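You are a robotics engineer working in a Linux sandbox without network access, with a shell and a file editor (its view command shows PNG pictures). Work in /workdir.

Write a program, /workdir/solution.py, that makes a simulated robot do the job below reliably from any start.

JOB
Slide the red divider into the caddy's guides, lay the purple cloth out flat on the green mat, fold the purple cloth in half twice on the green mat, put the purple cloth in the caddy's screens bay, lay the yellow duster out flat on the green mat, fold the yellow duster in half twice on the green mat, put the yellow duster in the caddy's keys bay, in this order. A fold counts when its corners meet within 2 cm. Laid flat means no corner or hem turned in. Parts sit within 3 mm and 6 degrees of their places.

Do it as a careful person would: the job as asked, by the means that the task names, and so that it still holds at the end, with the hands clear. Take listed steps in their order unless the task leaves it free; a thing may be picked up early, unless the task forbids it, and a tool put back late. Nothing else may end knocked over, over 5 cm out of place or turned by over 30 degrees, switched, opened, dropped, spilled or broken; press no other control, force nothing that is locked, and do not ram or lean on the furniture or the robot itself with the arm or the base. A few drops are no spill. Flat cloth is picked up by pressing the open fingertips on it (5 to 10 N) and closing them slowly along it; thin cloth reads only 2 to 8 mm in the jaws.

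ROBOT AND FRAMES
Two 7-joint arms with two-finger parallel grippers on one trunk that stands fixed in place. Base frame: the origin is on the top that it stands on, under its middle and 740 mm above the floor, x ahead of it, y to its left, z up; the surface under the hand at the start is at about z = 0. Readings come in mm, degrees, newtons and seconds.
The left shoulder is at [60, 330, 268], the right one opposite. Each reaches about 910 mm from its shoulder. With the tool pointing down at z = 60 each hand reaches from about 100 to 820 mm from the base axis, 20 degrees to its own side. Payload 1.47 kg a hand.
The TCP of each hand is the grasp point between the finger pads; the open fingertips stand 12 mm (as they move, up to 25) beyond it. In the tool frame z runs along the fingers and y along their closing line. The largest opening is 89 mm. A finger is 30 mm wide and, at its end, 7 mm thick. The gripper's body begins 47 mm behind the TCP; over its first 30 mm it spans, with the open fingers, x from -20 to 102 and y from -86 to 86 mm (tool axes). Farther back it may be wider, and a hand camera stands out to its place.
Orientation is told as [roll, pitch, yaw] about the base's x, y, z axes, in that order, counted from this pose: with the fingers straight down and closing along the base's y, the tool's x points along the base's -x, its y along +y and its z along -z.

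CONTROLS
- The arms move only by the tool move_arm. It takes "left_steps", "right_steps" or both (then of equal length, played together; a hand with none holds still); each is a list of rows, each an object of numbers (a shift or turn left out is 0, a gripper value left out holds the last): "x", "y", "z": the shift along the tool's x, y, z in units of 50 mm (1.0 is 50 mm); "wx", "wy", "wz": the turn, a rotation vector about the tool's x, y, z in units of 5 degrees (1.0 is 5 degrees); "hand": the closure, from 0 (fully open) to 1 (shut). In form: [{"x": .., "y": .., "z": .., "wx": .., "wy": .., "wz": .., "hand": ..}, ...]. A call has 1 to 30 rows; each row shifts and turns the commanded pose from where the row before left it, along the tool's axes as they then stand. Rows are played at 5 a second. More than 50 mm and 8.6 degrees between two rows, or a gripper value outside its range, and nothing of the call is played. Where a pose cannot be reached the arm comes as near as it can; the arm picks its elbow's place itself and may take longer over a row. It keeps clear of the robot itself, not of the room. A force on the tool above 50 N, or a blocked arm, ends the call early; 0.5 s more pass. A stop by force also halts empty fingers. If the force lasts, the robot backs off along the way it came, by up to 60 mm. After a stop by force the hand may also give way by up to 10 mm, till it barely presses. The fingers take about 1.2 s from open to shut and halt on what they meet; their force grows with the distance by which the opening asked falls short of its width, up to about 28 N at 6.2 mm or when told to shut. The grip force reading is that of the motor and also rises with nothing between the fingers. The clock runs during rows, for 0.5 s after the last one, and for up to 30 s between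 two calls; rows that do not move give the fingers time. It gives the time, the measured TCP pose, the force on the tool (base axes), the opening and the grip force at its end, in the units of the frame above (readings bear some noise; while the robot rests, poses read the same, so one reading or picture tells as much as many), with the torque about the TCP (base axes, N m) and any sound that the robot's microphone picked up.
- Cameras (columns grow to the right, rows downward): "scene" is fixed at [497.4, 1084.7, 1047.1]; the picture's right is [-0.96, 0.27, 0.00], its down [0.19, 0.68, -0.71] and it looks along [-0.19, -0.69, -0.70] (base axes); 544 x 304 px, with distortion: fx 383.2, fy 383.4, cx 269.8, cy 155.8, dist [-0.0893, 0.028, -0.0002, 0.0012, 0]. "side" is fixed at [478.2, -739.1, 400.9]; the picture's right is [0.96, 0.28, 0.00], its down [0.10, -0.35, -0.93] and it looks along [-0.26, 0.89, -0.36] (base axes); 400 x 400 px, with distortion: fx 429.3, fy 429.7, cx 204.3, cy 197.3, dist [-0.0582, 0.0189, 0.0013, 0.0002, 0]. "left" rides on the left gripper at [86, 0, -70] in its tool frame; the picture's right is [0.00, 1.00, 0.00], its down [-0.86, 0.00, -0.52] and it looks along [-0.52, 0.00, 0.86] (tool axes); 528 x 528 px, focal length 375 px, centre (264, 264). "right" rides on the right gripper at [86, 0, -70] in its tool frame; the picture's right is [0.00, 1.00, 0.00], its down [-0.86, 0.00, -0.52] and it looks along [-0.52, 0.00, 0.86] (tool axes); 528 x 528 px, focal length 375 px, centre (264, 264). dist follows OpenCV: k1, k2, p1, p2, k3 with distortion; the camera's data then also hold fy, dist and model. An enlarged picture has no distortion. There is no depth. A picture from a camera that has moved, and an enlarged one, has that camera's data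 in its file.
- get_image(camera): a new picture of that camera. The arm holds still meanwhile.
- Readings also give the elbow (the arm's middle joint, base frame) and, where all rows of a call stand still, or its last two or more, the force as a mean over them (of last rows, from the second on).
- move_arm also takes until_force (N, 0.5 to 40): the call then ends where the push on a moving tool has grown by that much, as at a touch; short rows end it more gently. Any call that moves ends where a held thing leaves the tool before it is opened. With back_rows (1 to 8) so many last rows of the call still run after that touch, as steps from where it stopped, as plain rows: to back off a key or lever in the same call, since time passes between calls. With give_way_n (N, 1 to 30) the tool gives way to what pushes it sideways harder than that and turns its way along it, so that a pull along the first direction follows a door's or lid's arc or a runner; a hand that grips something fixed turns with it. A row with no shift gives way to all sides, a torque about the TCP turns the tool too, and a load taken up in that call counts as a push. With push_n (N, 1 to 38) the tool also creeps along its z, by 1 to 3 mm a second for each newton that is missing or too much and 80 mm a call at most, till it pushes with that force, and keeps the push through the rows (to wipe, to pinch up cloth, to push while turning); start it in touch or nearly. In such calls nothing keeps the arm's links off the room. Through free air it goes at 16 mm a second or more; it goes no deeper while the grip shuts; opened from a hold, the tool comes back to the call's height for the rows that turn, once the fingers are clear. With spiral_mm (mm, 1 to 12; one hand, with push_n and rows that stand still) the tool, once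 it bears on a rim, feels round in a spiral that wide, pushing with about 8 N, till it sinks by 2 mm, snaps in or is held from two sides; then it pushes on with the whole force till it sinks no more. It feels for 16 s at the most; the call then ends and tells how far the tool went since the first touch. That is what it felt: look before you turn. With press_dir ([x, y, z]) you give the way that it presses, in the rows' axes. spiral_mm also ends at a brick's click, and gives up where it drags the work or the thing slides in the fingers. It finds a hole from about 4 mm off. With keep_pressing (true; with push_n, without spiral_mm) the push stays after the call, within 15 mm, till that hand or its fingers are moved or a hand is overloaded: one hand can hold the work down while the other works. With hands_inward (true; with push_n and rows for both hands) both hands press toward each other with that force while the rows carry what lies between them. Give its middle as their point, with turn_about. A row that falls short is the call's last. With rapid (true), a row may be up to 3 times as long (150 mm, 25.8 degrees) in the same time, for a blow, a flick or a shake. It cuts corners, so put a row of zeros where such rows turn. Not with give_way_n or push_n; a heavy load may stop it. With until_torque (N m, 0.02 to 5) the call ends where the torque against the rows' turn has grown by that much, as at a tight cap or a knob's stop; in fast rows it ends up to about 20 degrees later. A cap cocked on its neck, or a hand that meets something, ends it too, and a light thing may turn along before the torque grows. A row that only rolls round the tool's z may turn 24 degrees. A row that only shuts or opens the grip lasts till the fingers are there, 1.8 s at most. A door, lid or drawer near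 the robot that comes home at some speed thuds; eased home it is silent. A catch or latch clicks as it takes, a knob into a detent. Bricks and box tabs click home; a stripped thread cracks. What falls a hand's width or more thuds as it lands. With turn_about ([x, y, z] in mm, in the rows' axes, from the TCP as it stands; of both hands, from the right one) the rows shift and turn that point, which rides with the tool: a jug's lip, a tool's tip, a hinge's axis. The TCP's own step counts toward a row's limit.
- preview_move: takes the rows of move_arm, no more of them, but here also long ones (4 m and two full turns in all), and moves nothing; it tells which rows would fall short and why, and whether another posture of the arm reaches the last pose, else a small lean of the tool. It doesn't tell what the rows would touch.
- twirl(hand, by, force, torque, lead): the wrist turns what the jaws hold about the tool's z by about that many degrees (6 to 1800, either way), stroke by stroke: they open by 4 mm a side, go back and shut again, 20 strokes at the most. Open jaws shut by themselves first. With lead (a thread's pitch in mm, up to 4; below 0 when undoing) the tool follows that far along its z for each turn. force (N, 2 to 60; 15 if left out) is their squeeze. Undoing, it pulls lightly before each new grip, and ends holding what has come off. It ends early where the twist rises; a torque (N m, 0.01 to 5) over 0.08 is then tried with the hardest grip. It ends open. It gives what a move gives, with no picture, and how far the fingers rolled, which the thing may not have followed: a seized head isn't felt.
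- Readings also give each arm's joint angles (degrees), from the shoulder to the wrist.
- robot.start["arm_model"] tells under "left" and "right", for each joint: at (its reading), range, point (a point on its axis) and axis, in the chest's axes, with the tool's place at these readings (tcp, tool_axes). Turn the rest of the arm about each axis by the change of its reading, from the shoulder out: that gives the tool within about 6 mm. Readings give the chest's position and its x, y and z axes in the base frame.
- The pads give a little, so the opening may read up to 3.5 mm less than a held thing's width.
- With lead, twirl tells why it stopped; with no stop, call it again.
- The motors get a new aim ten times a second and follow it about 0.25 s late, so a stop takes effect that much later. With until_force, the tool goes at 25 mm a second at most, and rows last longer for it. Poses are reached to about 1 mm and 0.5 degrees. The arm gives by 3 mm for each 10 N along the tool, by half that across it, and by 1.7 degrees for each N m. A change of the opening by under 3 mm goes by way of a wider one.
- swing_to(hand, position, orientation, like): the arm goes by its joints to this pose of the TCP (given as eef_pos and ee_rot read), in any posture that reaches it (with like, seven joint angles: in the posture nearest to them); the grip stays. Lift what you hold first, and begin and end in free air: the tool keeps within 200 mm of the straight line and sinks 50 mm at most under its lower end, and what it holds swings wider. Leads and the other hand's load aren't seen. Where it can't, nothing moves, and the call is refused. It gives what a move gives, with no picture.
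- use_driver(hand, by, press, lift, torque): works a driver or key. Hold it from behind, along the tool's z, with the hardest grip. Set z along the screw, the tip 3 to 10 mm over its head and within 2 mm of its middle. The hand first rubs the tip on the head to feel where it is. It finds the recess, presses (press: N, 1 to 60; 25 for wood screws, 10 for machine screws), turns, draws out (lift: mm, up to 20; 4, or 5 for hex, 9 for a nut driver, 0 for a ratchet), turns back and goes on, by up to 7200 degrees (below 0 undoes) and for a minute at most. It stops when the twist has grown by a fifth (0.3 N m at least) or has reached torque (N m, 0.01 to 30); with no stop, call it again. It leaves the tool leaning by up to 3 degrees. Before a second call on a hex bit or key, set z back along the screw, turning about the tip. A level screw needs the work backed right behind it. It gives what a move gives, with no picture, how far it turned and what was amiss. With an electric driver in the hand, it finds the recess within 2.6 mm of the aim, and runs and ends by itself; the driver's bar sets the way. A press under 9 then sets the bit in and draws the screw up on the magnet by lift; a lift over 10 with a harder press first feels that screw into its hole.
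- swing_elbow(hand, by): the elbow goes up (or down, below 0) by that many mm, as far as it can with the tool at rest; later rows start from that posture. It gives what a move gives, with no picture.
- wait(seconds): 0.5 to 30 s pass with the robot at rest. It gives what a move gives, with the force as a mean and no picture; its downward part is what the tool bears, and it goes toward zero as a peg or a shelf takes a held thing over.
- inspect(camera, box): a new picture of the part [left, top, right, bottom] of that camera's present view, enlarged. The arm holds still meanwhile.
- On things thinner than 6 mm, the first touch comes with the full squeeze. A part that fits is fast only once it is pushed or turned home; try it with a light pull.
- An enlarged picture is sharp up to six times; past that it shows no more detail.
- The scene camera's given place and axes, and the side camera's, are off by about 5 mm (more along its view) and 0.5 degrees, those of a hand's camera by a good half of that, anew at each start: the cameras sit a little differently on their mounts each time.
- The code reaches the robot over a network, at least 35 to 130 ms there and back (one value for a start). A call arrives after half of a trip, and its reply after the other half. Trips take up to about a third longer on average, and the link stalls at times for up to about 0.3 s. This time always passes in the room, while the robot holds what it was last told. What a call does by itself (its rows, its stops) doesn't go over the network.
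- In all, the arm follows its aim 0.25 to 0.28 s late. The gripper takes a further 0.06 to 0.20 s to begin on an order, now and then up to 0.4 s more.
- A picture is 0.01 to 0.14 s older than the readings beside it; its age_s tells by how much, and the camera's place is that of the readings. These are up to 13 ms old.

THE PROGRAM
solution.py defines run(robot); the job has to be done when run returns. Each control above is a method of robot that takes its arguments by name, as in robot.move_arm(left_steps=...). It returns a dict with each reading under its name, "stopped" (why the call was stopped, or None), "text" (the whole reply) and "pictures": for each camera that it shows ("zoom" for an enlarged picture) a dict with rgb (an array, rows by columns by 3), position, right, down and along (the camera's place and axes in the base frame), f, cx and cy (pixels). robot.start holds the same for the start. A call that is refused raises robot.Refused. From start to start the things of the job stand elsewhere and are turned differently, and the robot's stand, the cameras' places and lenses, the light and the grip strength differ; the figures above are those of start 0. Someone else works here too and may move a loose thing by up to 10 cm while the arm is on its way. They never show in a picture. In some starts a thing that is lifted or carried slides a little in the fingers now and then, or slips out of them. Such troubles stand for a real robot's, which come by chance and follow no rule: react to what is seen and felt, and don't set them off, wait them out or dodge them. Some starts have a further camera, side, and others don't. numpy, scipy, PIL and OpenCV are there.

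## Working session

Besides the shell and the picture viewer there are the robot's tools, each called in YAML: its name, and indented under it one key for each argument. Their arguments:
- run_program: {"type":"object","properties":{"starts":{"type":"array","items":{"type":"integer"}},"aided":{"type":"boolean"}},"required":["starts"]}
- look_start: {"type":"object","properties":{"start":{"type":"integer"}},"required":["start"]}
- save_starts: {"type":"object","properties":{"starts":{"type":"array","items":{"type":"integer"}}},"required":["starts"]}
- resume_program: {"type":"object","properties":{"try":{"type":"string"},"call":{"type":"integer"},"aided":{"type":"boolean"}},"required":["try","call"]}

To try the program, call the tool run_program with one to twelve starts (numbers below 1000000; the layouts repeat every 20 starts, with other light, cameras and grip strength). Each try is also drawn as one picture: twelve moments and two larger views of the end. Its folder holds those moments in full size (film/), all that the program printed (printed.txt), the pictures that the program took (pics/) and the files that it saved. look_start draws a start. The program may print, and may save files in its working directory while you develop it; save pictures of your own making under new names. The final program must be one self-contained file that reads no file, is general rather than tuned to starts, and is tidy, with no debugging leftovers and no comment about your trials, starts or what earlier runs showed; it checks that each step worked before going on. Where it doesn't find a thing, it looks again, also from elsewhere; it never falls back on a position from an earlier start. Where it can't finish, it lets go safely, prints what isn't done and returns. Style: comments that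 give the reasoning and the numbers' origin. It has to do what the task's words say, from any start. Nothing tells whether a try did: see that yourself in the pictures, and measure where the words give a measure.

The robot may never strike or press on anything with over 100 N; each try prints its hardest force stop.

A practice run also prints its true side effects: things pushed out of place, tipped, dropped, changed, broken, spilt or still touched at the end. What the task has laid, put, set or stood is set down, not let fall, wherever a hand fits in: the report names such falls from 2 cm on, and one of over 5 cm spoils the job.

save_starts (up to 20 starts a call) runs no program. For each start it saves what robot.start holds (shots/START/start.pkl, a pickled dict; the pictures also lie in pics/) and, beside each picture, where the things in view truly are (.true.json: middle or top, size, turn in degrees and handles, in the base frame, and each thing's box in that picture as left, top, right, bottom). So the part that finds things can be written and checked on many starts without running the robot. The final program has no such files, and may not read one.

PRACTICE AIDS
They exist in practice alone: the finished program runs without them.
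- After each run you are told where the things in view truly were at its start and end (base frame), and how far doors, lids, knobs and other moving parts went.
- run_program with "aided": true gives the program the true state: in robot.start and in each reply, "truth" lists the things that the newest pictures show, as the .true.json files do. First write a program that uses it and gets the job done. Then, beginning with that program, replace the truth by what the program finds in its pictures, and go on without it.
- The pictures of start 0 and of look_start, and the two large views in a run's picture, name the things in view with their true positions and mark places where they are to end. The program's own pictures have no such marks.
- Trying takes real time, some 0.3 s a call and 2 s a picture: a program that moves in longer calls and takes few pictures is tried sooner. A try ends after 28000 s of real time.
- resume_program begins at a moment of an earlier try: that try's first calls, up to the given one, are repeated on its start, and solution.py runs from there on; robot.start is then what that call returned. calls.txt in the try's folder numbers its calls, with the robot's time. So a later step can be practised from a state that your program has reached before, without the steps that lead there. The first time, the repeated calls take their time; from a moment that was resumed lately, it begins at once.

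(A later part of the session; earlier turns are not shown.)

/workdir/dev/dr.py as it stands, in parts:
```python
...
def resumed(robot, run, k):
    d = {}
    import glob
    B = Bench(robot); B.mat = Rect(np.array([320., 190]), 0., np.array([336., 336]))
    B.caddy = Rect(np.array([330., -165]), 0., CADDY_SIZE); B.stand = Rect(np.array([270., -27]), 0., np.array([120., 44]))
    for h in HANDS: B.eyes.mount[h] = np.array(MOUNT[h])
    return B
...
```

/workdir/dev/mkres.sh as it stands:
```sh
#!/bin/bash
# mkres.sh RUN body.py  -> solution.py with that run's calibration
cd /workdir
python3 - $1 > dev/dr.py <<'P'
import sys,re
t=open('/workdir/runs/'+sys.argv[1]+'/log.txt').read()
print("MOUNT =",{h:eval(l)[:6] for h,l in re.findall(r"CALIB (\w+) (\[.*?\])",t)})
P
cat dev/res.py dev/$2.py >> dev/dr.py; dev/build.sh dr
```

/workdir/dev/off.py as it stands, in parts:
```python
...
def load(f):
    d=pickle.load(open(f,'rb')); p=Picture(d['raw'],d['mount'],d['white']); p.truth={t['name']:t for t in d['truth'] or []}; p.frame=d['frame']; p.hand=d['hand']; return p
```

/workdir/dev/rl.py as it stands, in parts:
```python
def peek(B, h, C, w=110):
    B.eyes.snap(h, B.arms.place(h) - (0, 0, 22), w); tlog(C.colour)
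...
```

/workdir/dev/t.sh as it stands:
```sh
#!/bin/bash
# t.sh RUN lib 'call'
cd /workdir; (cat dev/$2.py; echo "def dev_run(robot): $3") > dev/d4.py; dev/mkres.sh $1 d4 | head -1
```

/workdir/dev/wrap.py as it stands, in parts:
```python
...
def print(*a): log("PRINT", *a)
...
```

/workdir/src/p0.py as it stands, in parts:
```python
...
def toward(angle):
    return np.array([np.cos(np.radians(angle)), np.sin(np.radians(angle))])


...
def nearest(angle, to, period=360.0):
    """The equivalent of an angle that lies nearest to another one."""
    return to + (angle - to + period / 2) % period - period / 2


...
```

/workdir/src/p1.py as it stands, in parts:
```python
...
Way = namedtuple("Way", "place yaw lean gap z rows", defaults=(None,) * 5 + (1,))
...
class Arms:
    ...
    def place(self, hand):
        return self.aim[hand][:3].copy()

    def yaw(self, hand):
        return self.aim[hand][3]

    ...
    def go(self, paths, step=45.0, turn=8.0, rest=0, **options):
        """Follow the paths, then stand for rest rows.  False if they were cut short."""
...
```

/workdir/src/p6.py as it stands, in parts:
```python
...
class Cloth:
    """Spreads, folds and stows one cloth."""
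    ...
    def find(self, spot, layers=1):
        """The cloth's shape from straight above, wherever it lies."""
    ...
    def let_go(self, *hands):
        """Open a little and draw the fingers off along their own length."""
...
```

View /workdir/tmp/m.png

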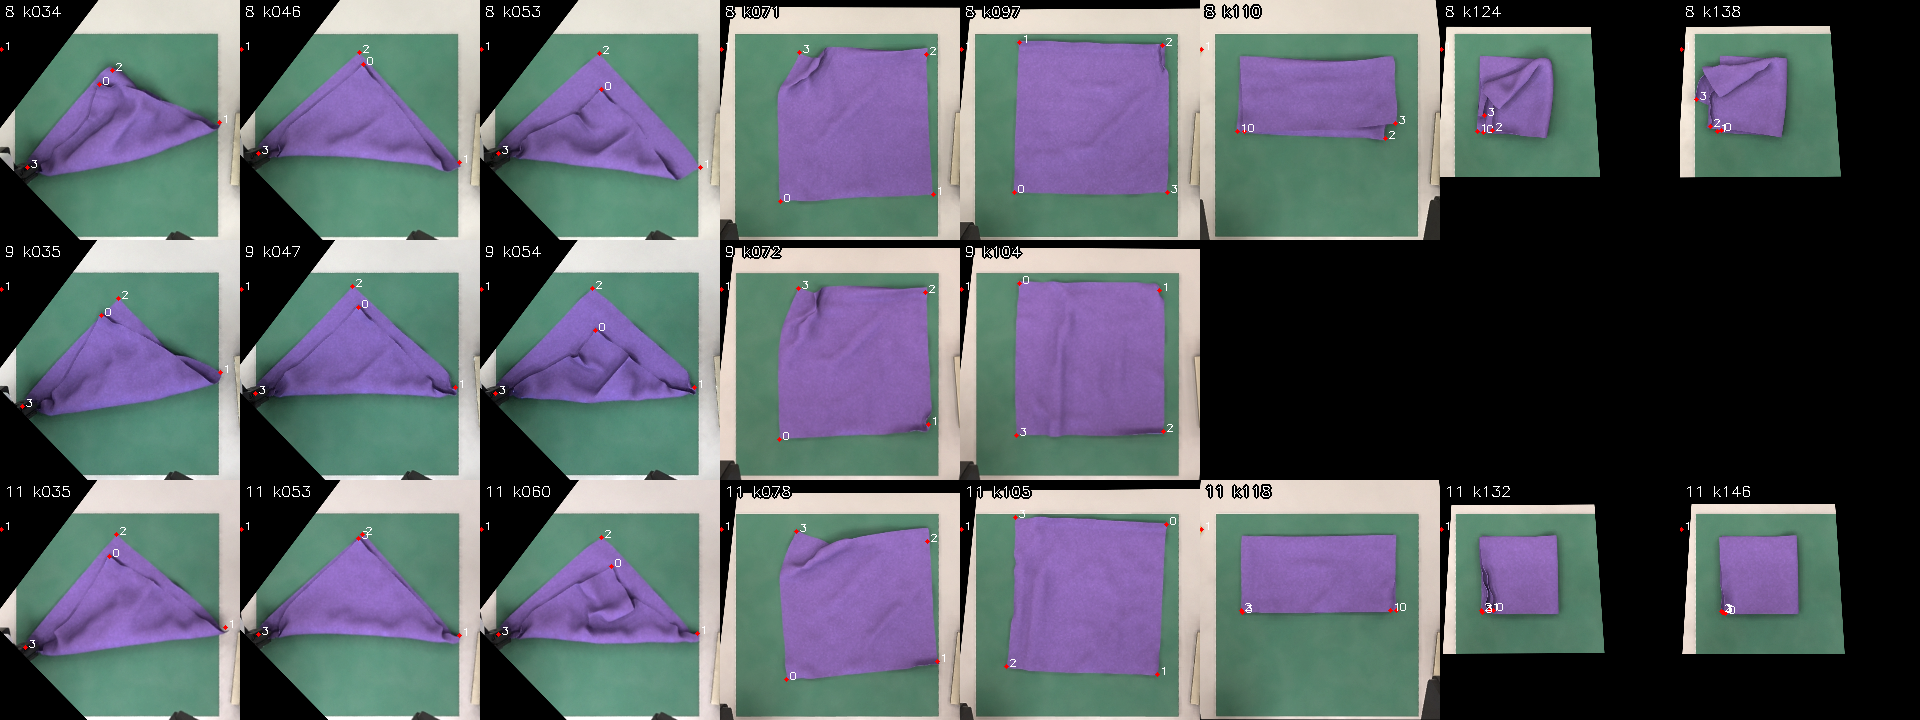

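```bash
cd /workdir && grep "mv#149" runs/054_start4/log.txt | cut -c380-; grep -n "^149\|^150" runs/054_start4/calls.txt | cut -c1-300; python3 - <<'E'
import pickle,glob
s=pickle.load(open(sorted(glob.glob('shots/*/start.pkl'))[0],'rb'))
for h in ('left','right'):
    m=s['arm_model'][h]
    print(h,[(j['at'],j['range']) for j in (m['joints'] if 'joints' in m else m)])
E
grep -c SHORT runs/05[01]_*/log.txt runs/048_*/log.txt | grep -v ":0"; grep -h SHORT runs/05[01]_*/log.txt runs/048_*/log.txt | sed 's/SHORT.*\[\[/[[/' | cut -c1-260
```

```text
.0, 73.3, -21.8] | left_elbow: [81.0, 192.7, 532.0] | right_eef_pos: [390.1, 267.6, 193.5] | right_ee_rot: [0.4, -0.1, -179.4] | right_contact_force: [0.6, -0.2, 0.8] | [[64.3, 76.2, 57.1, -2.8, -57.8, 105.7, 61.3]]
149:149 346.0 s move_arm
150:150 346.0 s get_image
runs/051_start10/log.txt:7
runs/051_start11/log.txt:6
runs/051_start12/log.txt:5
runs/051_start13/log.txt:7
runs/051_start14/log.txt:6
runs/051_start15/log.txt:4
runs/051_start16/log.txt:8
runs/051_start17/log.txt:2
runs/051_start18/log.txt:6
runs/051_start19/log.txt:5
runs/051_start8/log.txt:4
runs/051_start9/log.txt:4
runs/048_start0/log.txt:7
runs/048_start1/log.txt:5
runs/048_start10/log.txt:4
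runs/048_start11/log.txt:17
runs/048_start2/log.txt:4
runs/048_start3/log.txt:5
runs/048_start4/log.txt:8
runs/048_start5/log.txt:5
runs/048_start6/log.txt:7
runs/048_start7/log.txt:2
runs/048_start8/log.txt:3
runs/048_start9/log.txt:6
  mv#55 30 t=102.5 T=87 l [205.5 583.2 104.3  41.7  -1.6   1.7] e[ 0.4  0.7 61.3] F[ 0.6 -0.5 -0.2] o29.5   [[-55.6, -23.0, -6.3, 161.6, -0.4, 41.9, 160.6]]
  mv#63 23 t=123.9 T=145 l [287.2 305.3  61.4 -90.2  -0.2  -0.2] e[ 22.8 -27.9  25.4] F[ 0.8 -0.3  0. ] o1.7   [[-23.2, -36.6, 40.7, 174.7, 36.4, 40.5, 72.1]]
  mv#78 23 t=161.6 T=257 r [ 310.9  246.8  198.9 -216.    -5.4   -5.6] e[  33.1 -106.5  155.9] F[0.  0.2 0.2] o49.8   [[-65.6, -48.7, 109.9, 85.0, 46.7, 70.9, 77.5]]
  mv#80 3 t=163.3 T=262 r [ 311.   246.6  199.  -216.    -5.5   -5.7] e[ 0.  0. 99.] F[-0.7  0.3 -0.8] o49.8   [[-65.5, -48.6, 109.9, 85.1, 46.7, 70.8, 77.3]]
  mv#114 30 t=234.4 T=427 l [ 435.5   47.8  408.7 -145.2   -0.6    0.2] e[-47.1  25.8 -11.3] F[-0.5 -0.4 -0.7] o1.5   [[19.3, 0.0, 17.8, 87.3, -0.2, 92.1, 71.8]]
  mv#237 30 t=541.5 T=1356 l [ 454.3  111.7  404.2 -169.7    0.5   -0.9] e[-28.3  89.7 -15.8] F[ 0.1 -0.1  0. ] o2.0   [[97.5, 50.2, -116.5, 86.7, 47.0, 112.7, 2.3]]
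  mv#332 10 t=763.4 T=1984 r [ 398.8  297.2  142.5 -210.1    0.    -0.1] e[-14.3 -20.  -52.5] F[ 0.   0.5 -0.7] o3.7   [[-109.5, -72.3, 131.1, 23.3, 46.0, 91.7, 83.3]]
  mv#68 30 t=114.2 T=91 l [209.4 583.5 105.1  41.   -1.5   1.7] e[ 4.   0.3 62.1] F[ 0.1  0.7 -0.2] o29.2   [[-53.7, -22.5, -7.5, 161.0, -1.0, 42.1, 161.1]]
  mv#76 23 t=135.5 T=142 l [286.9 307.1  59.3 -90.4  -0.3   0.3] e[ 22.4 -26.1  23.3] F[ 0.2 -0.6 -0.5] o2.1   [[-22.8, -35.7, 39.6, 175.0, 36.3, 39.5, 71.3]]
  mv#193 30 t=423.9 T=908 l [ 455.1  111.3  406.8 -169.1    0.1   -0.7] e[-27.4  89.3 -13.2] F[ 0.5 -0.1  0.3] o2.4   [[-45.7, -8.6, 68.2, 90.4, 7.5, 93.2, 33.6]]
  mv#267 2 t=607.1 T=1376 l [449.9 275.9  54.3 -90.   -1.1  -0.1] e[  2.5  -0.4 -45.7] F[ 0.   0.1 -0.1] o56.8 r [ 447.   151.6   53.8 -270.1   -2.    -0.2] e[ -0.4   1.3 -46.2] F[1.  0.3 1.2] o57.2  STOP stopped in row 2 (left hand): the held thing left the t
  mv#339 10 t=783.5 T=1789 r [ 388.6  291.6  179.5 -183.5    0.3    0.2] e[ -0.   -9.  -15.5] F[0.  0.6 0.9] o3.7   [[-110.4, -67.3, 142.2, 23.9, 34.7, 93.6, 58.7]]
  mv#346 30 t=799.4 T=1858 r [ 419.1 -230.5  122.4 -179.1    0.1   -0.1] e[  -1.4 -101.6   83.4] F[ 0.2 -0.4 -0.2] o2.7   [[-64.5, -41.2, 76.7, 142.2, 47.9, 60.0, -22.0]]
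  mv#62 30 t=106.0 T=85 l [209.2 583.  103.9  41.5  -1.3   1.8] e[ 1.  -0.3 60.9] F[ 0.9 -0.2  0.2] o34.1   [[-56.4, -22.3, -4.6, 161.1, 0.5, 42.0, 160.5]]
  mv#70 23 t=127.1 T=142 l [286.4 306.5  61.2 -89.9  -0.1   0.2] e[ 21.  -28.6  25.2] F[ 0.7  0.1 -0.4] o1.6   [[-24.1, -36.9, 41.2, 174.7, 37.4, 40.9, 71.2]]
  mv#171 10 t=359.1 T=759 r [383.9 295.6 178.4   0.3   0.2  -0.1] e[ -0.8  -7.9 -16.6] F[-0.8  0.1 -0.3] o3.4   [[54.2, 68.9, 46.0, 22.6, -42.1, 94.8, -110.0]]
  mv#186 30 t=398.7 T=877 l [ 458.2  113.8  406.6 -169.2    0.6   -0.8] e[-25.   90.  -13.4] F[-0.9 -1.   0.4] o2.3   [[73.5, -2.9, -43.1, 89.7, -2.4, 93.3, 41.2]]
  mv#326 11 t=723.7 T=1763 r [ 383.5  295.3  181.1 -178.2   -0.1    0.1] e[ -0.2  -7.9 -13.9] F[ 0.8 -0.1  1.2] o3.2   [[-108.9, -68.9, 132.5, 22.3, 43.6, 95.4, 52.9]]
  mv#70 30 t=115.8 T=92 l [206.2 584.3 105.1  42.3  -1.2   1.9] e[-0.9  1.5 62.1] F[ 0.4  0.2 -0.5] o34.1   [[-55.7, -22.4, -5.9, 160.9, -0.4, 42.5, 161.5]]
  mv#78 23 t=137.9 T=146 l [284.8 305.6  63.  -90.2   0.3   0.1] e[ 20.6 -28.8  27. ] F[0.1 0.  0.8] o1.6   [[-146.1, 36.8, 141.7, 174.9, -34.3, 41.1, 118.7]]
  mv#97 2 t=186.2 T=300 r [ 387.9  185.    61.6 -270.1   -2.1   -0.8] e[  2.9   2.9 -38.4] F[ 0.9 -0.1  4.4] o85.6  STOP stopped in row 2 (right hand): the held thing left the tool; the commanded pose is now the measured one [[-76.2, -60.3, 115.1, 90.2, 57.6, 
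  mv#175 30 t=375.8 T=819 l [ 453.4  116.5  406.9 -169.4    0.3   -0.5] e[-29.1  93.1 -13.1] F[ 0.  -0.5 -0.3] o2.1   [[-99.1, 5.5, 131.2, 91.3, -4.3, 92.9, 42.7]]
  mv#177 23 t=384.7 T=854 l [285.3 305.8  60.7 -90.   -0.2   0.1] e[ 21.1 -28.6  24.7] F[0.4 0.1 0.4] o2.1   [[-147.5, 35.9, 142.9, 175.4, -33.7, 39.3, 118.2]]
  mv#310 10 t=705.4 T=1693 r [ 390.9  292.1  183.5 -182.1   -0.    -0.1] e[ -0.4  -5.8 -11.5] F[-0.6 -0.4 -1. ] o2.4   [[58.7, 66.0, 16.5, 22.5, -14.9, 92.3, 67.0]]
  mv#329 30 t=734.5 T=1833 r [ 420.9 -229.   121.  -179.    -0.2   -0. ] e[  1.5 -95.9  82. ] F[ 0.5  0.3 -0.5] o2.4   [[11.4, -8.6, 4.3, 145.7, 0.8, 42.7, 14.0]]
  mv#55 30 t=102.6 T=81 l [203.  579.3 102.8  41.7  -1.3   1.5] e[-3.8 -2.9 59.8] F[-0.3 -0.3  0.5] o33.8   [[-56.0, -23.7, -5.7, 162.5, -0.6, 41.8, 160.9]]
  mv#63 23 t=124.7 T=136 l [285.1 305.   61.  -89.7   0.2   0.1] e[ 21.2 -29.   25. ] F[-0.3 -0.6  0.2] o1.6   [[-22.7, -36.6, 40.0, 174.9, 36.1, 40.8, 72.6]]
  mv#156 10 t=347.4 T=761 r [392.1 290.8 177.7  -1.4   0.2  -0. ] e[ -0.9  -8.7 -17.3] F[-0.6 -0.3 -0.7] o3.0   [[55.4, 70.5, 45.2, 18.4, -42.1, 96.2, -110.2]]
  mv#171 30 t=389.0 T=884 l [ 453.4  113.7  404.6 -169.3    0.5   -0.8] e[-29.3  90.4 -15.4] F[ 0.   0.7 -0.2] o2.2   [[54.3, -3.4, -24.1, 91.1, -1.8, 92.8, 40.9]]
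  mv#203 2 t=463.3 T=1112 r [ 386.1  206.5   52.4 -270.3   -2.1   -1. ] e[  2.6   3.2 -47.6] F[-0.2  1.5  3.1] o86.1  STOP stopped in row 2 (right hand): the held thing left the tool; the commanded pose is now the measured one [[42.2, 42.9, 21.6, 88.5, -20.7, 
  mv#300 10 t=698.3 T=1682 r [ 388.1  292.2  178.9 -182.1    0.2    0.3] e[  0.   -7.7 -16.1] F[ 0.4 -0.3  1.2] o3.1   [[57.0, 64.4, 21.5, 26.9, -19.2, 90.7, 68.6]]
  mv#55 30 t=98.2 T=80 l [205.4 583.7 108.5  42.6  -1.2   1.3] e[-0.1 -0.6 65.5] F[-0.1  0.  -0.6] o28.8   [[-82.4, -25.1, 22.9, 160.8, 16.1, 44.3, 149.3]]
  mv#69 23 t=129.5 T=156 l [283.4 309.7  63.1 -89.8  -0.   -0. ] e[ 18.8 -25.2  27.1] F[ 0.5  0.1 -0.3] o1.6   [[-23.0, -37.9, 39.3, 175.3, 35.8, 41.6, 71.9]]
  mv#166 30 t=366.9 T=850 l [ 454.3  112.6  405.6 -169.7    0.6   -0.8] e[-28.1  89.1 -14.4] F[-0.5  0.1  0.2] o2.0   [[50.2, -2.9, -20.3, 90.5, -1.4, 93.1, 40.2]]
  mv#290 30 t=659.1 T=1695 r [ 416.7 -222.3  118.7 -180.    -0.    -0. ] e[ -2.2 -95.5  79.7] F[-0.2 -0.7 -0.5] o2.7   [[6.1, -8.8, 10.8, 146.1, 2.4, 42.6, 15.0]]
  mv#67 30 t=110.8 T=88 l [205.6 585.4 105.   42.2  -1.5   1.5] e[-0.8  1.4 62. ] F[ 0.3 -0.4  0.5] o28.2   [[-92.4, -26.1, 33.4, 160.4, 23.0, 44.9, 143.5]]
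  mv#75 22 t=132.4 T=143 l [283.3 304.8  64.4 -89.6   0.   -0.1] e[ 17.6 -29.6  28.4] F[-0.5 -0.5 -0.4] o1.8   [[-146.6, 37.7, 142.6, 175.3, -34.2, 41.5, 119.5]]
  mv#112 21 t=224.4 T=414 l [259.  280.1  71.5 -93.1  -1.6   0.1] e[-2.7  0.4 28.5] F[-0.9  0.3  0.1] o35.9 r [ 250.7   66.9   42.1 -272.8   -1.7   -0. ] e[ 1.1 -2.1 -0.9] F[-0.3 -1.1 -0.4] o35.9   [[-152.4, 46.0, 158.1, 180.9, -23.2, 43.7, 115.6], [-41.4, -47
  mv#187 10 t=402.5 T=894 r [392.  290.5 181.   -2.3  -0.3   0.2] e[ -2.8  -7.3 -14. ] F[-0.5 -0.3 -0.2] o2.3   [[54.7, 69.6, 46.1, 20.2, -43.1, 96.0, -108.5]]
  mv#202 30 t=442.8 T=998 l [ 455.6  112.9  405.6 -169.3    0.3   -0.7] e[-28.3  89.6 -14.4] F[ 0.  -0.3  0.4] o2.3   [[-57.0, -15.0, 73.8, 90.2, 13.9, 94.5, 27.9]]
  mv#204 23 t=452.2 T=1033 l [287.8 305.3  62.9 -90.2  -0.1  -0.2] e[ 22.1 -29.1  26.9] F[ 0.4 -0.4 -0.2] o2.3   [[-144.4, 36.5, 139.9, 174.4, -36.2, 41.0, 120.2]]
  mv#353 10 t=819.6 T=1979 r [ 388.1  292.5  184.6 -180.9    0.1   -0. ] e[ -0.1  -7.9 -10.4] F[-0.7  0.8 -0.8] o3.1   [[60.5, 67.0, 9.7, 19.9, -8.9, 93.4, 64.7]]
  mv#360 30 t=835.2 T=2065 r [ 418.8 -220.8  121.1 -179.4   -0.1   -0.1] e[ -1.4 -94.6  82.1] F[-1.3  0.5 -0.2] o3.1   [[24.4, -8.6, -7.5, 145.5, -1.5, 42.9, 17.5]]
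  mv#76 23 t=136.7 T=169 l [283.3 305.1  62.5 -89.9   0.2   0.1] e[ 19.  -27.5  26.5] F[ 0.4 -1.4  0.2] o1.8   [[-147.2, 36.8, 143.0, 175.4, -33.3, 40.7, 118.3]]
  mv#135 2 t=279.5 T=564 l [448.7 275.6  53.1 -89.9  -1.2  -0.3] e[  1.5   0.1 -46.9] F[-0.5 -0.1 -0.6] o56.0 r [ 447.6  148.8   48.8 -270.    -1.6   -0.2] e[  0.5  -0.7 -51.2] F[-0.2  0.2  1.7] o57.3  STOP stopped in row 2 (left hand): the held thing left the
  mv#55 30 t=103.5 T=82 l [207.3 580.7 104.3  40.8  -1.3   1.9] e[-0.9 -1.7 61.3] F[1.3 0.5 0.9] o33.4   [[-57.1, -22.8, -3.9, 161.4, 0.8, 42.4, 159.6]]
  mv#63 23 t=126.0 T=139 l [286.1 304.3  62.7 -90.    0.1  -0.1] e[ 20.6 -30.1  26.7] F[ 0.4 -0.2 -0.5] o1.6   [[-144.6, 36.8, 140.4, 174.7, -35.6, 41.1, 120.3]]
  mv#126 10 t=270.1 T=556 r [388.3 292.9 183.9  -0.5  -0.1  -0.1] e[  0.   -5.9 -11.1] F[ 0.4 -0.5 -1.1] o2.7   [[55.2, 69.4, 45.4, 19.8, -42.2, 96.0, -110.3]]
  mv#141 30 t=312.2 T=675 l [ 457.8  113.5  406.3 -169.1    0.4   -0.4] e[-25.9  90.2 -13.7] F[ 0.1 -0.3 -0.6] o2.1   [[-96.9, 4.1, 128.2, 90.2, -3.4, 92.8, 42.1]]
  mv#143 23 t=321.2 T=708 l [286.1 304.5  62.7 -90.2   0.1  -0.3] e[ 20.6 -29.9  26.7] F[-0.1 -0.2 -0.3] o2.1   [[-23.0, -37.0, 40.7, 174.6, 36.1, 41.2, 72.5]]
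  mv#292 11 t=675.9 T=1651 r [ 388.8  294.5  181.7 -181.7   -0.    -0.4] e[  0.   -8.2 -13.3] F[ 1.1 -0.7  0.9] o3.1   [[58.4, 64.6, 16.3, 25.5, -14.5, 90.5, 67.1]]
  mv#62 23 t=118.0 T=132 l [284.3 306.   61.2 -90.1   0.1   0.3] e[ 20.2 -28.   25.2] F[-0.2 -0.4  0.7] o1.8   [[-147.3, 36.3, 142.4, 175.3, -33.6, 40.0, 117.8]]
  mv#159 30 t=347.2 T=806 l [ 456.9  116.3  405.6 -169.     0.7   -0.5] e[-25.   93.7 -14.4] F[-0.2  0.   0.1] o2.6   [[-97.9, 4.2, 129.0, 90.4, -3.3, 93.1, 42.0]]
  mv#161 23 t=356.0 T=839 l [284.9 305.5  62.3 -90.2   0.3   0.1] e[ 20.8 -28.5  26.3] F[ 0.  -0.6  0.2] o2.6   [[-145.7, 36.5, 141.2, 174.8, -34.6, 40.9, 118.8]]
  mv#306 11 t=686.7 T=1743 r [ 388.3  292.8  179.4 -181.7    0.1    0.3] e[ -0.3  -8.  -15.6] F[ 0.9 -0.4 -0.3] o3.2   [[62.4, 65.9, -1.1, 22.5, 1.0, 91.9, 63.7]]
  mv#313 30 t=702.0 T=1852 r [ 419.7 -223.8  120.6 -180.2   -0.1   -0.1] e[  1.5 -95.6  81.6] F[-0.4  1.4 -0.3] o3.2   [[34.9, -9.0, -18.6, 145.6, -4.0, 42.8, 19.7]]
  mv#61 23 t=116.1 T=129 l [280.1 303.3  62.2 -89.6   0.2   0. ] e[ 15.9 -31.5  26.2] F[-0.6  0.6  0.1] o2.0   [[-148.1, 37.1, 144.5, 176.0, -32.5, 40.7, 118.6]]
  mv#139 30 t=294.2 T=598 l [ 455.8  114.8  406.9 -168.9    0.4   -0.4] e[-26.8  91.  -13.1] F[ 0.7 -0.7 -1. ] o1.8   [[-98.1, 4.7, 129.7, 90.6, -3.8, 92.9, 42.7]]
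  mv#141 23 t=303.0 T=630 l [285.2 306.9  61.7 -89.7  -0.2  -0.2] e[ 21.  -27.9  25.7] F[ 0.1  0.2 -0.5] o1.8   [[-146.9, 36.5, 142.2, 175.3, -34.6, 40.2, 119.1]]
  mv#268 30 t=593.1 T=1398 r [ 418.5 -223.2  119.5 -179.8    0.2    0. ] e[ -1.2 -96.   80.5] F[ 0.4  0.2 -0.9] o2.7   [[17.4, -8.3, -0.8, 145.5, 0.0, 43.0, 16.3]]
  mv#55 30 t=98.4 T=81 l [204.1 583.4 105.4  41.2  -1.    1.6] e[-2.9  0.5 62.4] F[ 0.6  0.7 -0.2] o29.7   [[-44.9, -23.9, -17.9, 161.3, -8.0, 42.8, 165.9]]
  mv#63 23 t=119.2 T=134 l [281.  310.6  54.1 -90.2   0.4  -0. ] e[ 14.8 -22.8  18.1] F[ 0.1 -0.2  0. ] o2.0   [[-20.9, -34.5, 37.0, 176.1, 33.8, 38.1, 72.9]]
  mv#186 30 t=412.5 T=944 l [ 458.3  114.9  406.4 -169.5    0.6   -0.4] e[-25.5  93.1 -13.6] F[ 0.2  1.2 -0.5] o2.0   [[69.4, -3.0, -39.4, 90.0, -2.0, 93.1, 40.5]]
  mv#321 30 t=727.0 T=1753 r [ 423.3 -228.4  120.3 -180.    -0.2    0.1] e[   1.1 -100.1   81.3] F[ 0.6 -0.1 -0.3] o2.6   [[5.8, -8.2, 9.9, 145.3, 1.9, 42.7, 14.2]]
  mv#55 30 t=99.2 T=88 l [207.7 579.8 102.6  42.1  -1.1   1.4] e[ 1.1 -1.6 59.6] F[ 0.7  0.2 -0.6] o34.1   [[-56.9, -23.0, -3.8, 162.1, 0.3, 41.6, 161.4]]
  mv#63 22 t=121.4 T=145 l [281.5 303.2  61.4 -89.9   0.   -0.3] e[ 16.9 -30.8  25.4] F[ 0.2 -0.5 -0.2] o1.6   [[-147.5, 36.6, 144.1, 175.8, -33.2, 40.2, 119.0]]
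  mv#82 2 t=169.7 T=273 r [ 386.3  191.    54.9 -269.6   -2.2   -1.1] e[  2.1   4.3 -45.1] F[ 1.3 -0.5  5.1] o83.7  STOP stopped in row 2 (right hand): the held thing left the tool; the commanded pose is now the measured one [[-76.8, -60.5, 116.6, 89.7, 57.5, 
  mv#166 10 t=385.4 T=724 r [401.2 285.8 178.1  -5.9  -0.1   0.2] e[ -1.8  -7.4 -16.9] F[-0.5  0.6 -0.2] o3.8   [[53.5, 69.7, 46.7, 20.6, -43.5, 95.7, -105.7]]
  mv#183 23 t=431.7 T=824 l [283.9 306.6  62.  -90.2  -0.   -0. ] e[ 19.3 -27.4  26. ] F[-0.3 -0.4 -0.6] o2.2   [[-147.1, 36.8, 142.3, 175.4, -34.3, 40.5, 118.3]]
  mv#236 2 t=566.2 T=1129 l [448.  278.8  62.  -90.   -1.8  -0.1] e[  0.7   2.1 -38. ] F[-1.1  0.3  1.1] o56.8 r [ 450.9  156.4   70.3 -270.    -2.3   -1.1] e[  3.8   5.7 -29.7] F[0.7 0.4 2.3] o57.2  STOP stopped in row 2 (left hand): the held thing left the t
  mv#286 10 t=677.9 T=1363 r [ 387.9  293.   169.  -182.5    0.2    0.8] e[  0.5 -12.1 -26. ] F[ 0.5  0.5 -0.6] o3.2   [[59.5, 67.8, 15.4, 21.2, -14.3, 92.4, 67.4]]
  mv#55 30 t=97.5 T=90 l [207.  582.8 106.2  41.3  -1.2   1.9] e[ 0.2 -0.5 63.2] F[-0.7 -1.1  0.4] o34.0   [[-109.3, -33.7, 51.2, 158.9, 36.4, 51.2, 132.6]]
  mv#63 23 t=119.4 T=153 l [283.4 304.7  63.4 -89.6   0.2   0.1] e[ 19.2 -30.3  27.4] F[-0.2 -0.6 -0.6] o1.6   [[-146.9, 37.1, 142.7, 175.3, -33.6, 41.1, 118.9]]
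  mv#172 10 t=370.7 T=730 r [382.9 297.1 171.6  -0.2  -0.3   0.3] e[ -2.6 -12.  -23.4] F[-0.3  0.6  0. ] o4.1   [[54.0, 72.5, 62.9, 20.0, -59.3, 97.8, -108.0]]
  mv#189 23 t=416.0 T=839 l [285.8 305.4  63.6 -89.8  -0.1  -0.2] e[ 21.6 -29.6  27.6] F[-0.4  0.   0.4] o2.0   [[-22.6, -37.5, 40.0, 174.8, 35.9, 41.4, 72.8]]
  mv#295 10 t=674.0 T=1437 r [ 387.2  297.4  171.2 -178.    -0.1   -0. ] e[ -1.  -11.  -23.8] F[0.7 1.1 0.3] o2.5   [[59.4, 67.4, 16.1, 21.9, -14.9, 91.4, 63.4]]
  mv#70 30 t=118.0 T=103 l [209.9 579.7 104.4  41.7  -1.    1.6] e[ 2.9 -0.8 61.4] F[-0.3  0.9  0.2] o34.0   [[-56.0, -22.8, -4.3, 161.5, 0.0, 42.2, 161.7]]
  mv#78 23 t=139.7 T=157 l [286.8 302.4  62.4 -90.   -0.   -0. ] e[ 22.2 -30.8  26.4] F[ 1.6 -0.1 -0.4] o1.4   [[-23.2, -36.9, 41.3, 174.4, 36.9, 41.3, 72.5]]
  mv#172 22 t=373.8 T=707 l [287.5 303.7  64.3 -90.   -0.2   0.1] e[ 22.9 -29.5  28.3] F[-0.2 -0.3 -0.7] o2.3   [[-144.0, 37.2, 139.7, 174.5, -36.2, 41.3, 120.6]]
  mv#221 2 t=497.6 T=1013 l [449.  229.   60.4 -90.1  -2.1   0. ] e[  1.6   0.6 -39.6] F[-0.5  0.3 -0.3] o56.6 r [ 448.4  105.    61.6 -270.2   -2.1   -0.4] e[  0.9   2.6 -38.4] F[1.1 0.4 4.3] o56.8  STOP stopped in row 2 (left hand): the held thing left the t
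  mv#63 30 t=108.5 T=104 l [208.7 580.9 103.6  41.1  -1.1   1.7] e[ 1.7 -0.1 60.6] F[-0.2 -0.7 -0.9] o33.9   [[-54.2, -22.6, -6.7, 161.4, -1.2, 42.1, 161.6]]
  mv#71 23 t=130.8 T=164 l [284.3 302.7  65.  -90.   -0.    0.1] e[ 19.8 -30.7  29. ] F[1.1 0.4 0.8] o1.8   [[-145.7, 37.6, 142.0, 175.0, -34.3, 41.6, 119.5]]
  mv#84 20 t=164.9 T=259 r [ 357.3   78.5  295.4 -125.8   -9.7  -15.9] e[ -7.2   9.1 -10.4] F[ -4.9  15.7 -15. ] o84.2   [[-15.4, -19.6, 61.9, 120.0, 26.1, 53.2, -19.3]]
  mv#86 24 t=170.4 T=277 r [ 418.1  171.8   54.2 -271.6   -3.1    0.7] e[19.8 -9.4 11.2] F[0.8 0.2 0.5] o50.3   [[-79.1, -64.1, 113.1, 87.7, 59.5, 67.9, 115.9]]
  mv#89 21 t=177.8 T=297 r [ 356.3   75.4  295.7 -125.7   -9.4  -16. ] e[ -8.2   6.  -10.1] F[ -5.4  16.6 -15.9] o84.0   [[-14.9, -20.1, 60.9, 120.4, 26.9, 53.6, -20.1]]
  mv#91 22 t=183.0 T=311 r [ 425.1  189.6   52.9 -255.7    1.8    0.8] e[ 8.4 -7.1  9.9] F[-0.2 -0.4  0.1] o34.5   [[-87.7, -63.7, 119.0, 77.7, 56.3, 72.6, 103.1]]
  mv#114 20 t=222.3 T=403 l [ 169.5 -192.5  333.8 -262.5   -0.    18. ] e[10.2 51.4 -2. ] F[ 0.3 -0.4  0.6] o88.9   [[-61.6, 4.2, 139.7, 108.8, 1.2, 56.8, -5.3]]
  mv#124 20 t=239.4 T=452 l [ 278.7  -75.7  310.7 -239.6    1.7   19.7] e[ 29.9 160.4 -25.1] F[-1.4 -0.6  0. ] o88.9  STOP stopped in row 16 (right hand): the force on the tool passed its limit at 70 N (the readings are from after the stop) (hand on the other 
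  mv#126 15 t=243.1 T=465 l [ 261.1  449.1  346.3 -148.7  -16.6  -11.3] e[10.7  0.1 10.5] F[ 0.5  0.6 -0.3] o88.9   [[-130.6, 85.6, 158.0, 144.0, -45.2, 110.1, 57.8]]
  mv#131 8 t=248.7 T=484 r [ 239.  -355.   307.9 -181.2  -20.6   -7.6] e[ -2.5 -25.  -27.9] F[-0.5 -0.5 -0.1] o88.5   [[-24.1, -81.4, -2.8, 158.4, 12.6, 87.2, -22.6]]
  mv#134 22 t=256.0 T=506 l [ 228.4 -120.2  316.3 -238.6   -0.    14.2] e[ 36.7 224.4 -19.5] F[-0.1 -0.9 -0.2] o88.9   [[-40.2, 25.2, 118.4, 116.5, -21.6, 63.0, 27.1]]
  mv#140 20 t=268.6 T=544 l [ 244.2 -106.2  314.9 -246.4   -0.5   15.6] e[ 21.  138.4 -20.9] F[-3.6 27.9 -1. ] o89.1   [[-37.9, 34.4, 117.5, 118.7, -31.1, 64.8, 23.9]]
  mv#142 16 t=273.2 T=560 l [ 383.2  504.2  270.  -149.6   -0.4    0.1] e[ 33.2 -15.8  10. ] F[0.4 1.  0.5] o88.5   [[-117.0, 67.9, 123.3, 126.1, -52.1, 100.4, 49.9]]
  mv#151 22 t=290.8 T=602 l [ 145.9 -176.5  321.  -250.7    0.4   15.8] e[ 35.8 137.8 -14.8] F[0.4 0.7 0.4] o88.5   [[-43.4, 9.6, 126.2, 112.5, -6.3, 57.6, 14.1]]
  mv#167 19 t=317.4 T=667 l [ 248.5 -100.6  316.4 -247.4   -0.8   15.9] e[ 22.  130.4 -19.4] F[-3.7 28.4 -2.5] o89.2   [[-37.5, 37.2, 117.9, 119.0, -33.9, 66.2, 24.2]]
  mv#169 16 t=321.5 T=676 l [ 379.3  505.9  264.5 -149.5   -0.     0.2] e[ 29.3 -14.1   4.5] F[ 0.5  0.6 -0.1] o88.8   [[-116.2, 70.5, 123.2, 126.7, -53.6, 102.3, 51.0]]
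  mv#192 24 t=362.4 T=768 l [ 179.  -174.5  316.  -240.5   -0.5   14.6] e[ 49.6 223.  -19.8] F[-0.4  0.  -1.3] o88.8   [[-61.8, 4.8, 138.8, 110.9, -0.3, 58.5, 16.3]]
  mv#68 30 t=112.1 T=107 l [206.9 581.2 104.5  41.5  -1.4   1.9] e[-0.3 -0.9 61.5] F[-0.1 -0.4 -0.4] o34.2   [[-56.1, -22.9, -5.1, 161.5, 0.1, 42.3, 160.6]]
  mv#76 23 t=133.9 T=169 l [285.5 305.7  62.2 -90.3  -0.2   0. ] e[ 20.6 -28.8  26.2] F[0.2 0.5 0.4] o1.5   [[-147.0, 36.3, 142.5, 175.2, -34.0, 40.0, 118.3]]
  mv#176 22 t=366.4 T=707 l [284.  305.6  63.  -89.9   0.1   0. ] e[ 19.1 -28.9  27. ] F[-0.5  0.2 -0.2] o1.8   [[-22.2, -37.5, 39.5, 175.1, 35.7, 41.5, 72.7]]
  mv#281 10 t=617.5 T=1290 r [ 378.7  299.5  180.4 -178.4   -0.3   -0.1] e[ -0.6  -8.8 -14.6] F[ 0.  -0.5  0.2] o2.7   [[60.4, 68.0, 17.3, 19.2, -16.2, 93.4, 64.4]]
  mv#55 30 t=99.6 T=88 l [208.9 582.8 102.1  41.8  -1.4   1.6] e[ 0.2  1.3 59.1] F[-0.3  0.4  0.4] o34.0   [[-109.0, -33.1, 51.8, 159.4, 37.0, 49.8, 133.2]]
  mv#63 22 t=121.5 T=144 l [281.4 310.2  58.5 -89.8   0.1   0. ] e[ 15.6 -23.3  22.5] F[-0.2 -0.8 -0.5] o1.6   [[-150.8, 35.6, 145.4, 176.3, -31.8, 38.7, 115.9]]
  mv#170 10 t=380.2 T=730 r [389.  294.6 175.1  -0.5  -0.6   0. ] e[ -0.5  -8.6 -19.9] F[-0.5  0.6 -0.3] o3.0   [[54.5, 72.1, 59.1, 18.7, -56.1, 97.5, -109.0]]
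  mv#187 23 t=425.0 T=831 l [281.2 311.5  57.7 -90.2   0.2   0.2] e[ 15.4 -22.   21.7] F[ 0.9  0.4 -1.1] o2.3   [[-151.2, 35.3, 145.4, 176.3, -31.5, 38.5, 114.8]]
  mv#206 2 t=471.7 T=952 r [ 385.6  207.6   60.8 -270.    -2.3   -1.1] e[  2.3   5.7 -39.2] F[0.9 1.1 4.7] o86.2  STOP stopped in row 2 (right hand): the held thing left the tool; the commanded pose is now the measured one [[42.8, 42.0, 21.0, 88.4, -19.7, 51.0
  mv#54 28 t=98.3 T=87 l [-76.  858.7  64.2  91.8  -2.4  -0.1] e[ 3.4  0.8 21.2] F[-0.2  0.7  0.9] o34.2  STOP stopped in row 28 (left hand): the force on the tool passed its limit at 50 N (the readings are from after the stop); the commanded pose is now the m
  mv#57 30 t=106.4 T=95 l [152.4 434.3 250.3 -75.  -12.5  -0.3] e[-141.2  268.5  -85.5] F[1.  0.5 0.2] o88.8  STOP stopped in row 23 (left hand): the arm was blocked (arm near the robot's body); the commanded pose is now the measured one [[82.6, 87.4, -169.1, 
  mv#59 19 t=107.2 T=96 l [157.8 424.4 254.1 -80.1 -12.4  -0.2] e[-143.3  229.9  -81.7] F[0.5 0.1 0. ] o88.8   [[84.9, 89.0, -169.2, 162.3, 24.3, 106.1, 11.9]]
  mv#63 30 t=117.5 T=104 l [209.  580.5 102.9  41.6  -1.5   1.9] e[ 0.6 -0.7 59.9] F[-0.1 -0.2 -0.5] o33.5   [[37.6, 92.5, -108.3, 153.8, 75.1, 102.6, 104.5]]
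  mv#110 22 t=240.4 T=448 l [ 260.6  289.2   64.1 -275.8   -1.8    0.2] e[ 0.1 -0.3 21.1] F[-0.6  0.3 -1. ] o36.1 r [ 238.2   78.1   40.2 -275.6   -1.9    0.3] e[-2.4 -2.7 -2.8] F[ 0.2  0.4 -0.6] o36.2   [[174.9, 45.0, -151.4, 181.2, 29.7, 42.2, -102.1], [-40.
  mv#113 28 t=248.2 T=456 l [262.7 289.5  73.7 -95.6  -1.9  -0. ] e[ 2.2  0.  30.7] F[-0.7  0.1  1.1] o35.9 r [241.5  81.4  68.4 -95.6  -1.9   0.5] e[ 0.9  0.6 25.4] F[-0.3  0.   0. ] o35.7   [[137.0, 91.7, -107.6, 174.4, 73.8, 91.8, 46.8], [-58.9, -19.0, 125.
  mv#182 10 t=409.4 T=785 r [382.4 296.7 178.5   1.4  -0.2  -0. ] e[ -0.6  -5.8 -16.5] F[-0.2 -0.8  0.7] o3.3   [[54.5, 70.6, 53.6, 20.5, -50.0, 96.6, -110.4]]
  mv#301 10 t=686.9 T=1393 r [ 388.8  296.4  166.4 -179.9   -0.3    0.3] e[  0.1 -11.7 -28.6] F[-0.6  0.9  0.2] o4.1   [[58.7, 67.6, 19.1, 22.5, -18.0, 91.1, 65.8]]
  mv#55 30 t=102.3 T=97 l [205.8 581.6 105.1  41.9  -1.2   1.8] e[-1.5 -1.5 62.1] F[-0.5 -0.1  0.3] o34.0   [[-53.9, -23.1, -7.7, 161.5, -1.7, 42.5, 162.3]]
  mv#63 23 t=124.6 T=157 l [282.6 303.9  62.9 -89.7  -0.   -0. ] e[ 17.6 -31.2  26.9] F[ 0.1 -0.3  0. ] o1.5   [[-147.0, 37.2, 143.1, 175.5, -33.7, 40.8, 119.2]]
  mv#161 23 t=365.3 T=747 l [283.9 306.4  62.9 -90.2   0.1  -0. ] e[ 18.9 -28.7  26.9] F[-0.6 -0.4  0.6] o2.1   [[-146.8, 37.1, 142.2, 175.3, -34.3, 41.0, 118.5]]
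  mv#228 16 t=527.2 T=1092 l [ 451.8  283.2   80.  -180.7    0.     2.1] e[ 1.1  0.3 37. ] F[-0.4  0.3 -0.8] o35.8 r [ 244.7  289.9   73.1 -180.9    0.2    2. ] e[ 1.5  0.5 30.1] F[-0.6  0.1  1.4] o36.2   [[-82.2, 21.6, 86.7, 142.4, -30.9, 40.4, 28.0], [82.1, 
  mv#239 23 t=555.8 T=1148 l [286.  306.3  62.2 -90.1  -0.2  -0.1] e[ 21.  -28.8  26.2] F[-1.3  0.1  0.5] o2.1   [[-22.5, -37.1, 39.7, 175.0, 35.9, 40.8, 72.3]]
  mv#55 30 t=104.3 T=90 l [204.9 582.1 104.9  41.4  -1.5   1.3] e[-1.3  0.3 61.9] F[0.2 0.2 0.2] o34.2   [[-58.3, -23.5, -3.2, 162.0, 1.1, 41.9, 159.4]]
  mv#63 23 t=127.0 T=149 l [283.3 305.7  62.8 -90.    0.   -0.3] e[ 19.9 -28.1  26.8] F[ 0.2 -0.2  1. ] o1.8   [[-148.2, 36.7, 144.3, 175.6, -33.0, 40.4, 118.1]]
  mv#78 23 t=164.2 T=242 r [ 305.1  259.5  192.  -222.9   -5.1   -5. ] e[ 30.1 -90.3 149. ] F[ 0.3  0.3 -0.2] o49.6   [[-67.8, -49.9, 112.4, 81.6, 46.3, 71.7, 86.3]]
  mv#80 2 t=166.7 T=248 r [ 288.4  260.1  184.5 -222.8   -5.    -5. ] e[ 0.   0.1 84.5] F[ 0.8 -0.4 -0.1] o49.6   [[-64.9, -49.8, 112.0, 84.1, 46.6, 70.3, 87.0]]
  mv#166 10 t=376.6 T=693 r [387.6 295.3 176.2  -0.2  -0.1   0. ] e[  0.5  -9.  -18.8] F[-0.3 -1.  -0.1] o3.1   [[57.6, 68.2, 27.2, 20.7, -25.3, 93.2, -112.9]]
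  mv#183 22 t=420.3 T=787 l [285.3 304.2  65.  -90.4   0.1  -0.1] e[ 21.9 -29.6  29. ] F[0.1 0.2 0.3] o2.1   [[-22.9, -38.0, 40.3, 174.6, 36.2, 42.3, 72.1]]
  mv#289 10 t=674.3 T=1350 r [ 390.6  295.4  168.  -182.    -0.4    0.1] e[  0.9 -12.1 -27. ] F[ 0.  -0.3  0.1] o3.3   [[-110.0, -71.8, 127.1, 19.5, 49.2, 95.8, 56.5]]
  mv#55 30 t=98.3 T=91 l [208.3 579.2 104.8  40.8  -1.5   1.6] e[ 0.5 -2.  61.8] F[-0.1 -0.6  0.6] o33.4   [[-57.1, -23.4, -3.6, 161.9, 1.0, 42.1, 159.6]]
  mv#63 23 t=120.5 T=163 l [289.9 303.1  61.8 -90.1  -0.2   0. ] e[ 24.7 -30.1  25.8] F[ 0.8 -0.6  0.2] o1.8   [[-143.5, 35.7, 139.4, 174.2, -36.2, 40.1, 120.6]]
  mv#62 23 t=115.0 T=141 l [283.6 305.8  62.9 -89.7   0.1   0. ] e[ 19.4 -28.7  26.9] F[-0.8  0.   0.8] o1.6   [[-22.2, -37.6, 39.4, 175.1, 35.8, 41.6, 72.8]]
  mv#139 10 t=292.7 T=566 r [390.5 295.6 169.1  -2.1  -0.2  -0.1] e[ -0.3 -12.2 -25.9] F[-0.3 -0.2  0.4] o3.4   [[-113.8, -69.8, 154.0, 18.6, 24.3, 93.3, -119.7]]
  mv#259 10 t=572.9 T=1174 r [ 389.1  295.9  165.1 -180.4    0.     0.3] e[  0.8 -14.4 -29.9] F[-0.1  0.4  0.1] o4.5   [[56.7, 69.2, 31.6, 21.2, -29.5, 92.7, 68.0]]
  mv#64 30 t=106.4 T=100 l [207.  580.1 102.7  40.8  -0.9   1.8] e[-1.8 -1.3 59.7] F[0. 0. 0.] o34.0   [[-44.9, -23.5, -16.9, 161.5, -7.4, 42.4, 165.9]]
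  mv#72 23 t=128.1 T=158 l [286.  306.5  62.3 -90.3   0.2  -0. ] e[ 19.8 -26.9  26.3] F[-0.5  0.4  0.3] o1.7   [[-145.2, 36.6, 140.4, 174.7, -35.5, 41.0, 119.2]]
  mv#91 22 t=172.5 T=250 l [259.4 268.1  72.5 -95.   -2.2  -0.2] e[-1.   2.7 29.5] F[ 0.4  0.5 -0.1] o35.3 r [ 239.4   65.1   41.3 -275.    -1.9    0.5] e[-2.  -0.7 -1.7] F[ 0.9  0.5 -0.7] o36.0   [[-147.6, 45.5, 156.6, 180.3, -25.5, 43.4, 119.1], [-39.4, -46.
  mv#160 10 t=330.4 T=599 r [389.8 293.6 174.1  -0.4  -0.2   0.2] e[ -1.4  -9.  -20.9] F[-0.4 -0.1 -0.2] o4.1   [[54.0, 70.4, 50.6, 21.0, -47.3, 95.7, -109.5]]
  mv#177 23 t=373.9 T=735 l [286.6 305.9  61.1 -90.1  -0.2   0.1] e[ 20.4 -27.5  25.1] F[-0.4 -1.   0.6] o2.4   [[-145.9, 36.1, 141.0, 175.0, -35.1, 39.9, 119.0]]
  mv#283 10 t=608.9 T=1264 r [ 388.4  297.1  169.5 -180.3   -0.    -0.2] e[ -0.7 -12.4 -25.5] F[0.1 0.3 0.9] o2.6   [[59.1, 69.0, 19.7, 19.3, -18.2, 92.5, 65.8]]Traceback (most recent call last):
  File "<stdin>", line 5, in <module>
TypeError: string indices must be integers, not 'str'
```

```bash
cd /workdir && cat >> dev/rl.py <<'E'
def try_drag(robot, force, gap, drag, colour="yellow"):
    B = resumed(robot, 0, 0); A = B.arms; C = Cloth(B, colour, colour); h = "left"
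    out = toward(nearest(A.yaw(h) + 90, 45, 180))
    A.go({h: Way(z=30, lean=-1.5 * out)})
    A.go({h: [Way(rows=5)] + [Way(A.place(h)[:2] + out * g / 2, gap=g) for g in np.linspace(6, gap, 6)]}, push_n=force)
    for i in range(3):
        A.go({h: Way(A.place(h)[:2] - out * drag / 3)}, step=3, push_n=force, rest=1)
        peek(B, h, C)
    A.go({h: Way(z=100)}, step=15); C.let_go("right")
    C.find(C.home)
E
dev/t.sh 051_start8 rl 'try_drag(robot, 3, 40, 24)' 2>/dev/null
```

```text
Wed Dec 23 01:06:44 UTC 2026
```

resume_program:
  try: "051_start8"
  call: 172
  aided: true

```text
start 8: the program ran to its end; ended at 399 s after 15 calls; force stops 0; side effects: none; picture: runs/055_start8/film.png
truly, at the start (base frame, mm): red divider middle [296.0, -26.0, 34.0], turned -5.0 degrees; purple cloth middle [249.0, 497.0, 20.0], its own corners [[263.0, 506.0, 1.0], [242.0, 410.0, 1.0], [243.0, 420.0, 2.0], [193.0, 580.0, 1.0]], 21% lying open; green mat top [320.0, 190.0, 2.0], turned 90.0 degrees; caddy's screens bay top [240.0, -165.0, 4.0], turned -90.0 degrees; yellow duster middle [456.0, 494.0, 20.0], its own corners [[497.0, 484.0, 1.0], [463.0, 382.0, 1.0], [393.0, 466.0, 38.0], [493.0, 584.0, 1.0]], 28% lying open; caddy's keys bay top [420.0, -165.0, 4.0], turned -90.0 degrees; divider stand middle [296.0, -26.0, 11.0], turned -5.0 degrees; cleaning caddy middle [330.0, -165.0, 23.0], turned -90.0 degrees
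truly, at the end (base frame, mm): red divider middle [330.0, -165.0, 33.0], turned 90.0 degrees; purple cloth middle [246.0, -159.0, 8.0], its own corners [[204.0, -86.0, 5.0], [184.0, -108.0, 8.0], [183.0, -104.0, 13.0], [178.0, -104.0, 5.0]], 26% lying open; green mat top [320.0, 190.0, 2.0], turned 90.0 degrees; caddy's screens bay top [240.0, -165.0, 4.0], turned -90.0 degrees; yellow duster middle [349.0, 176.0, 3.0], its own corners [[472.0, 45.0, 9.0], [474.0, 282.0, 3.0], [226.0, 310.0, 3.0], [223.0, 75.0, 3.0]], 97% lying open; caddy's keys bay top [420.0, -165.0, 4.0], turned -90.0 degrees; cleaning caddy middle [330.0, -165.0, 23.0], turned -90.0 degrees; divider stand middle [296.0, -26.0, 11.0], turned -4.0 degrees; lead plug middle [260.0, -408.0, 7.0], turned 0.0 degrees; lead plug middle [296.0, -428.0, 7.0], turned 0.0 degrees; lead plug middle [188.0, -398.0, 7.0], turned 0.0 degrees; lead plug middle [224.0, -448.0, 7.0], turned 0.0 degrees; lead plug middle [152.0, -458.0, 7.0], turned 0.0 degrees
```

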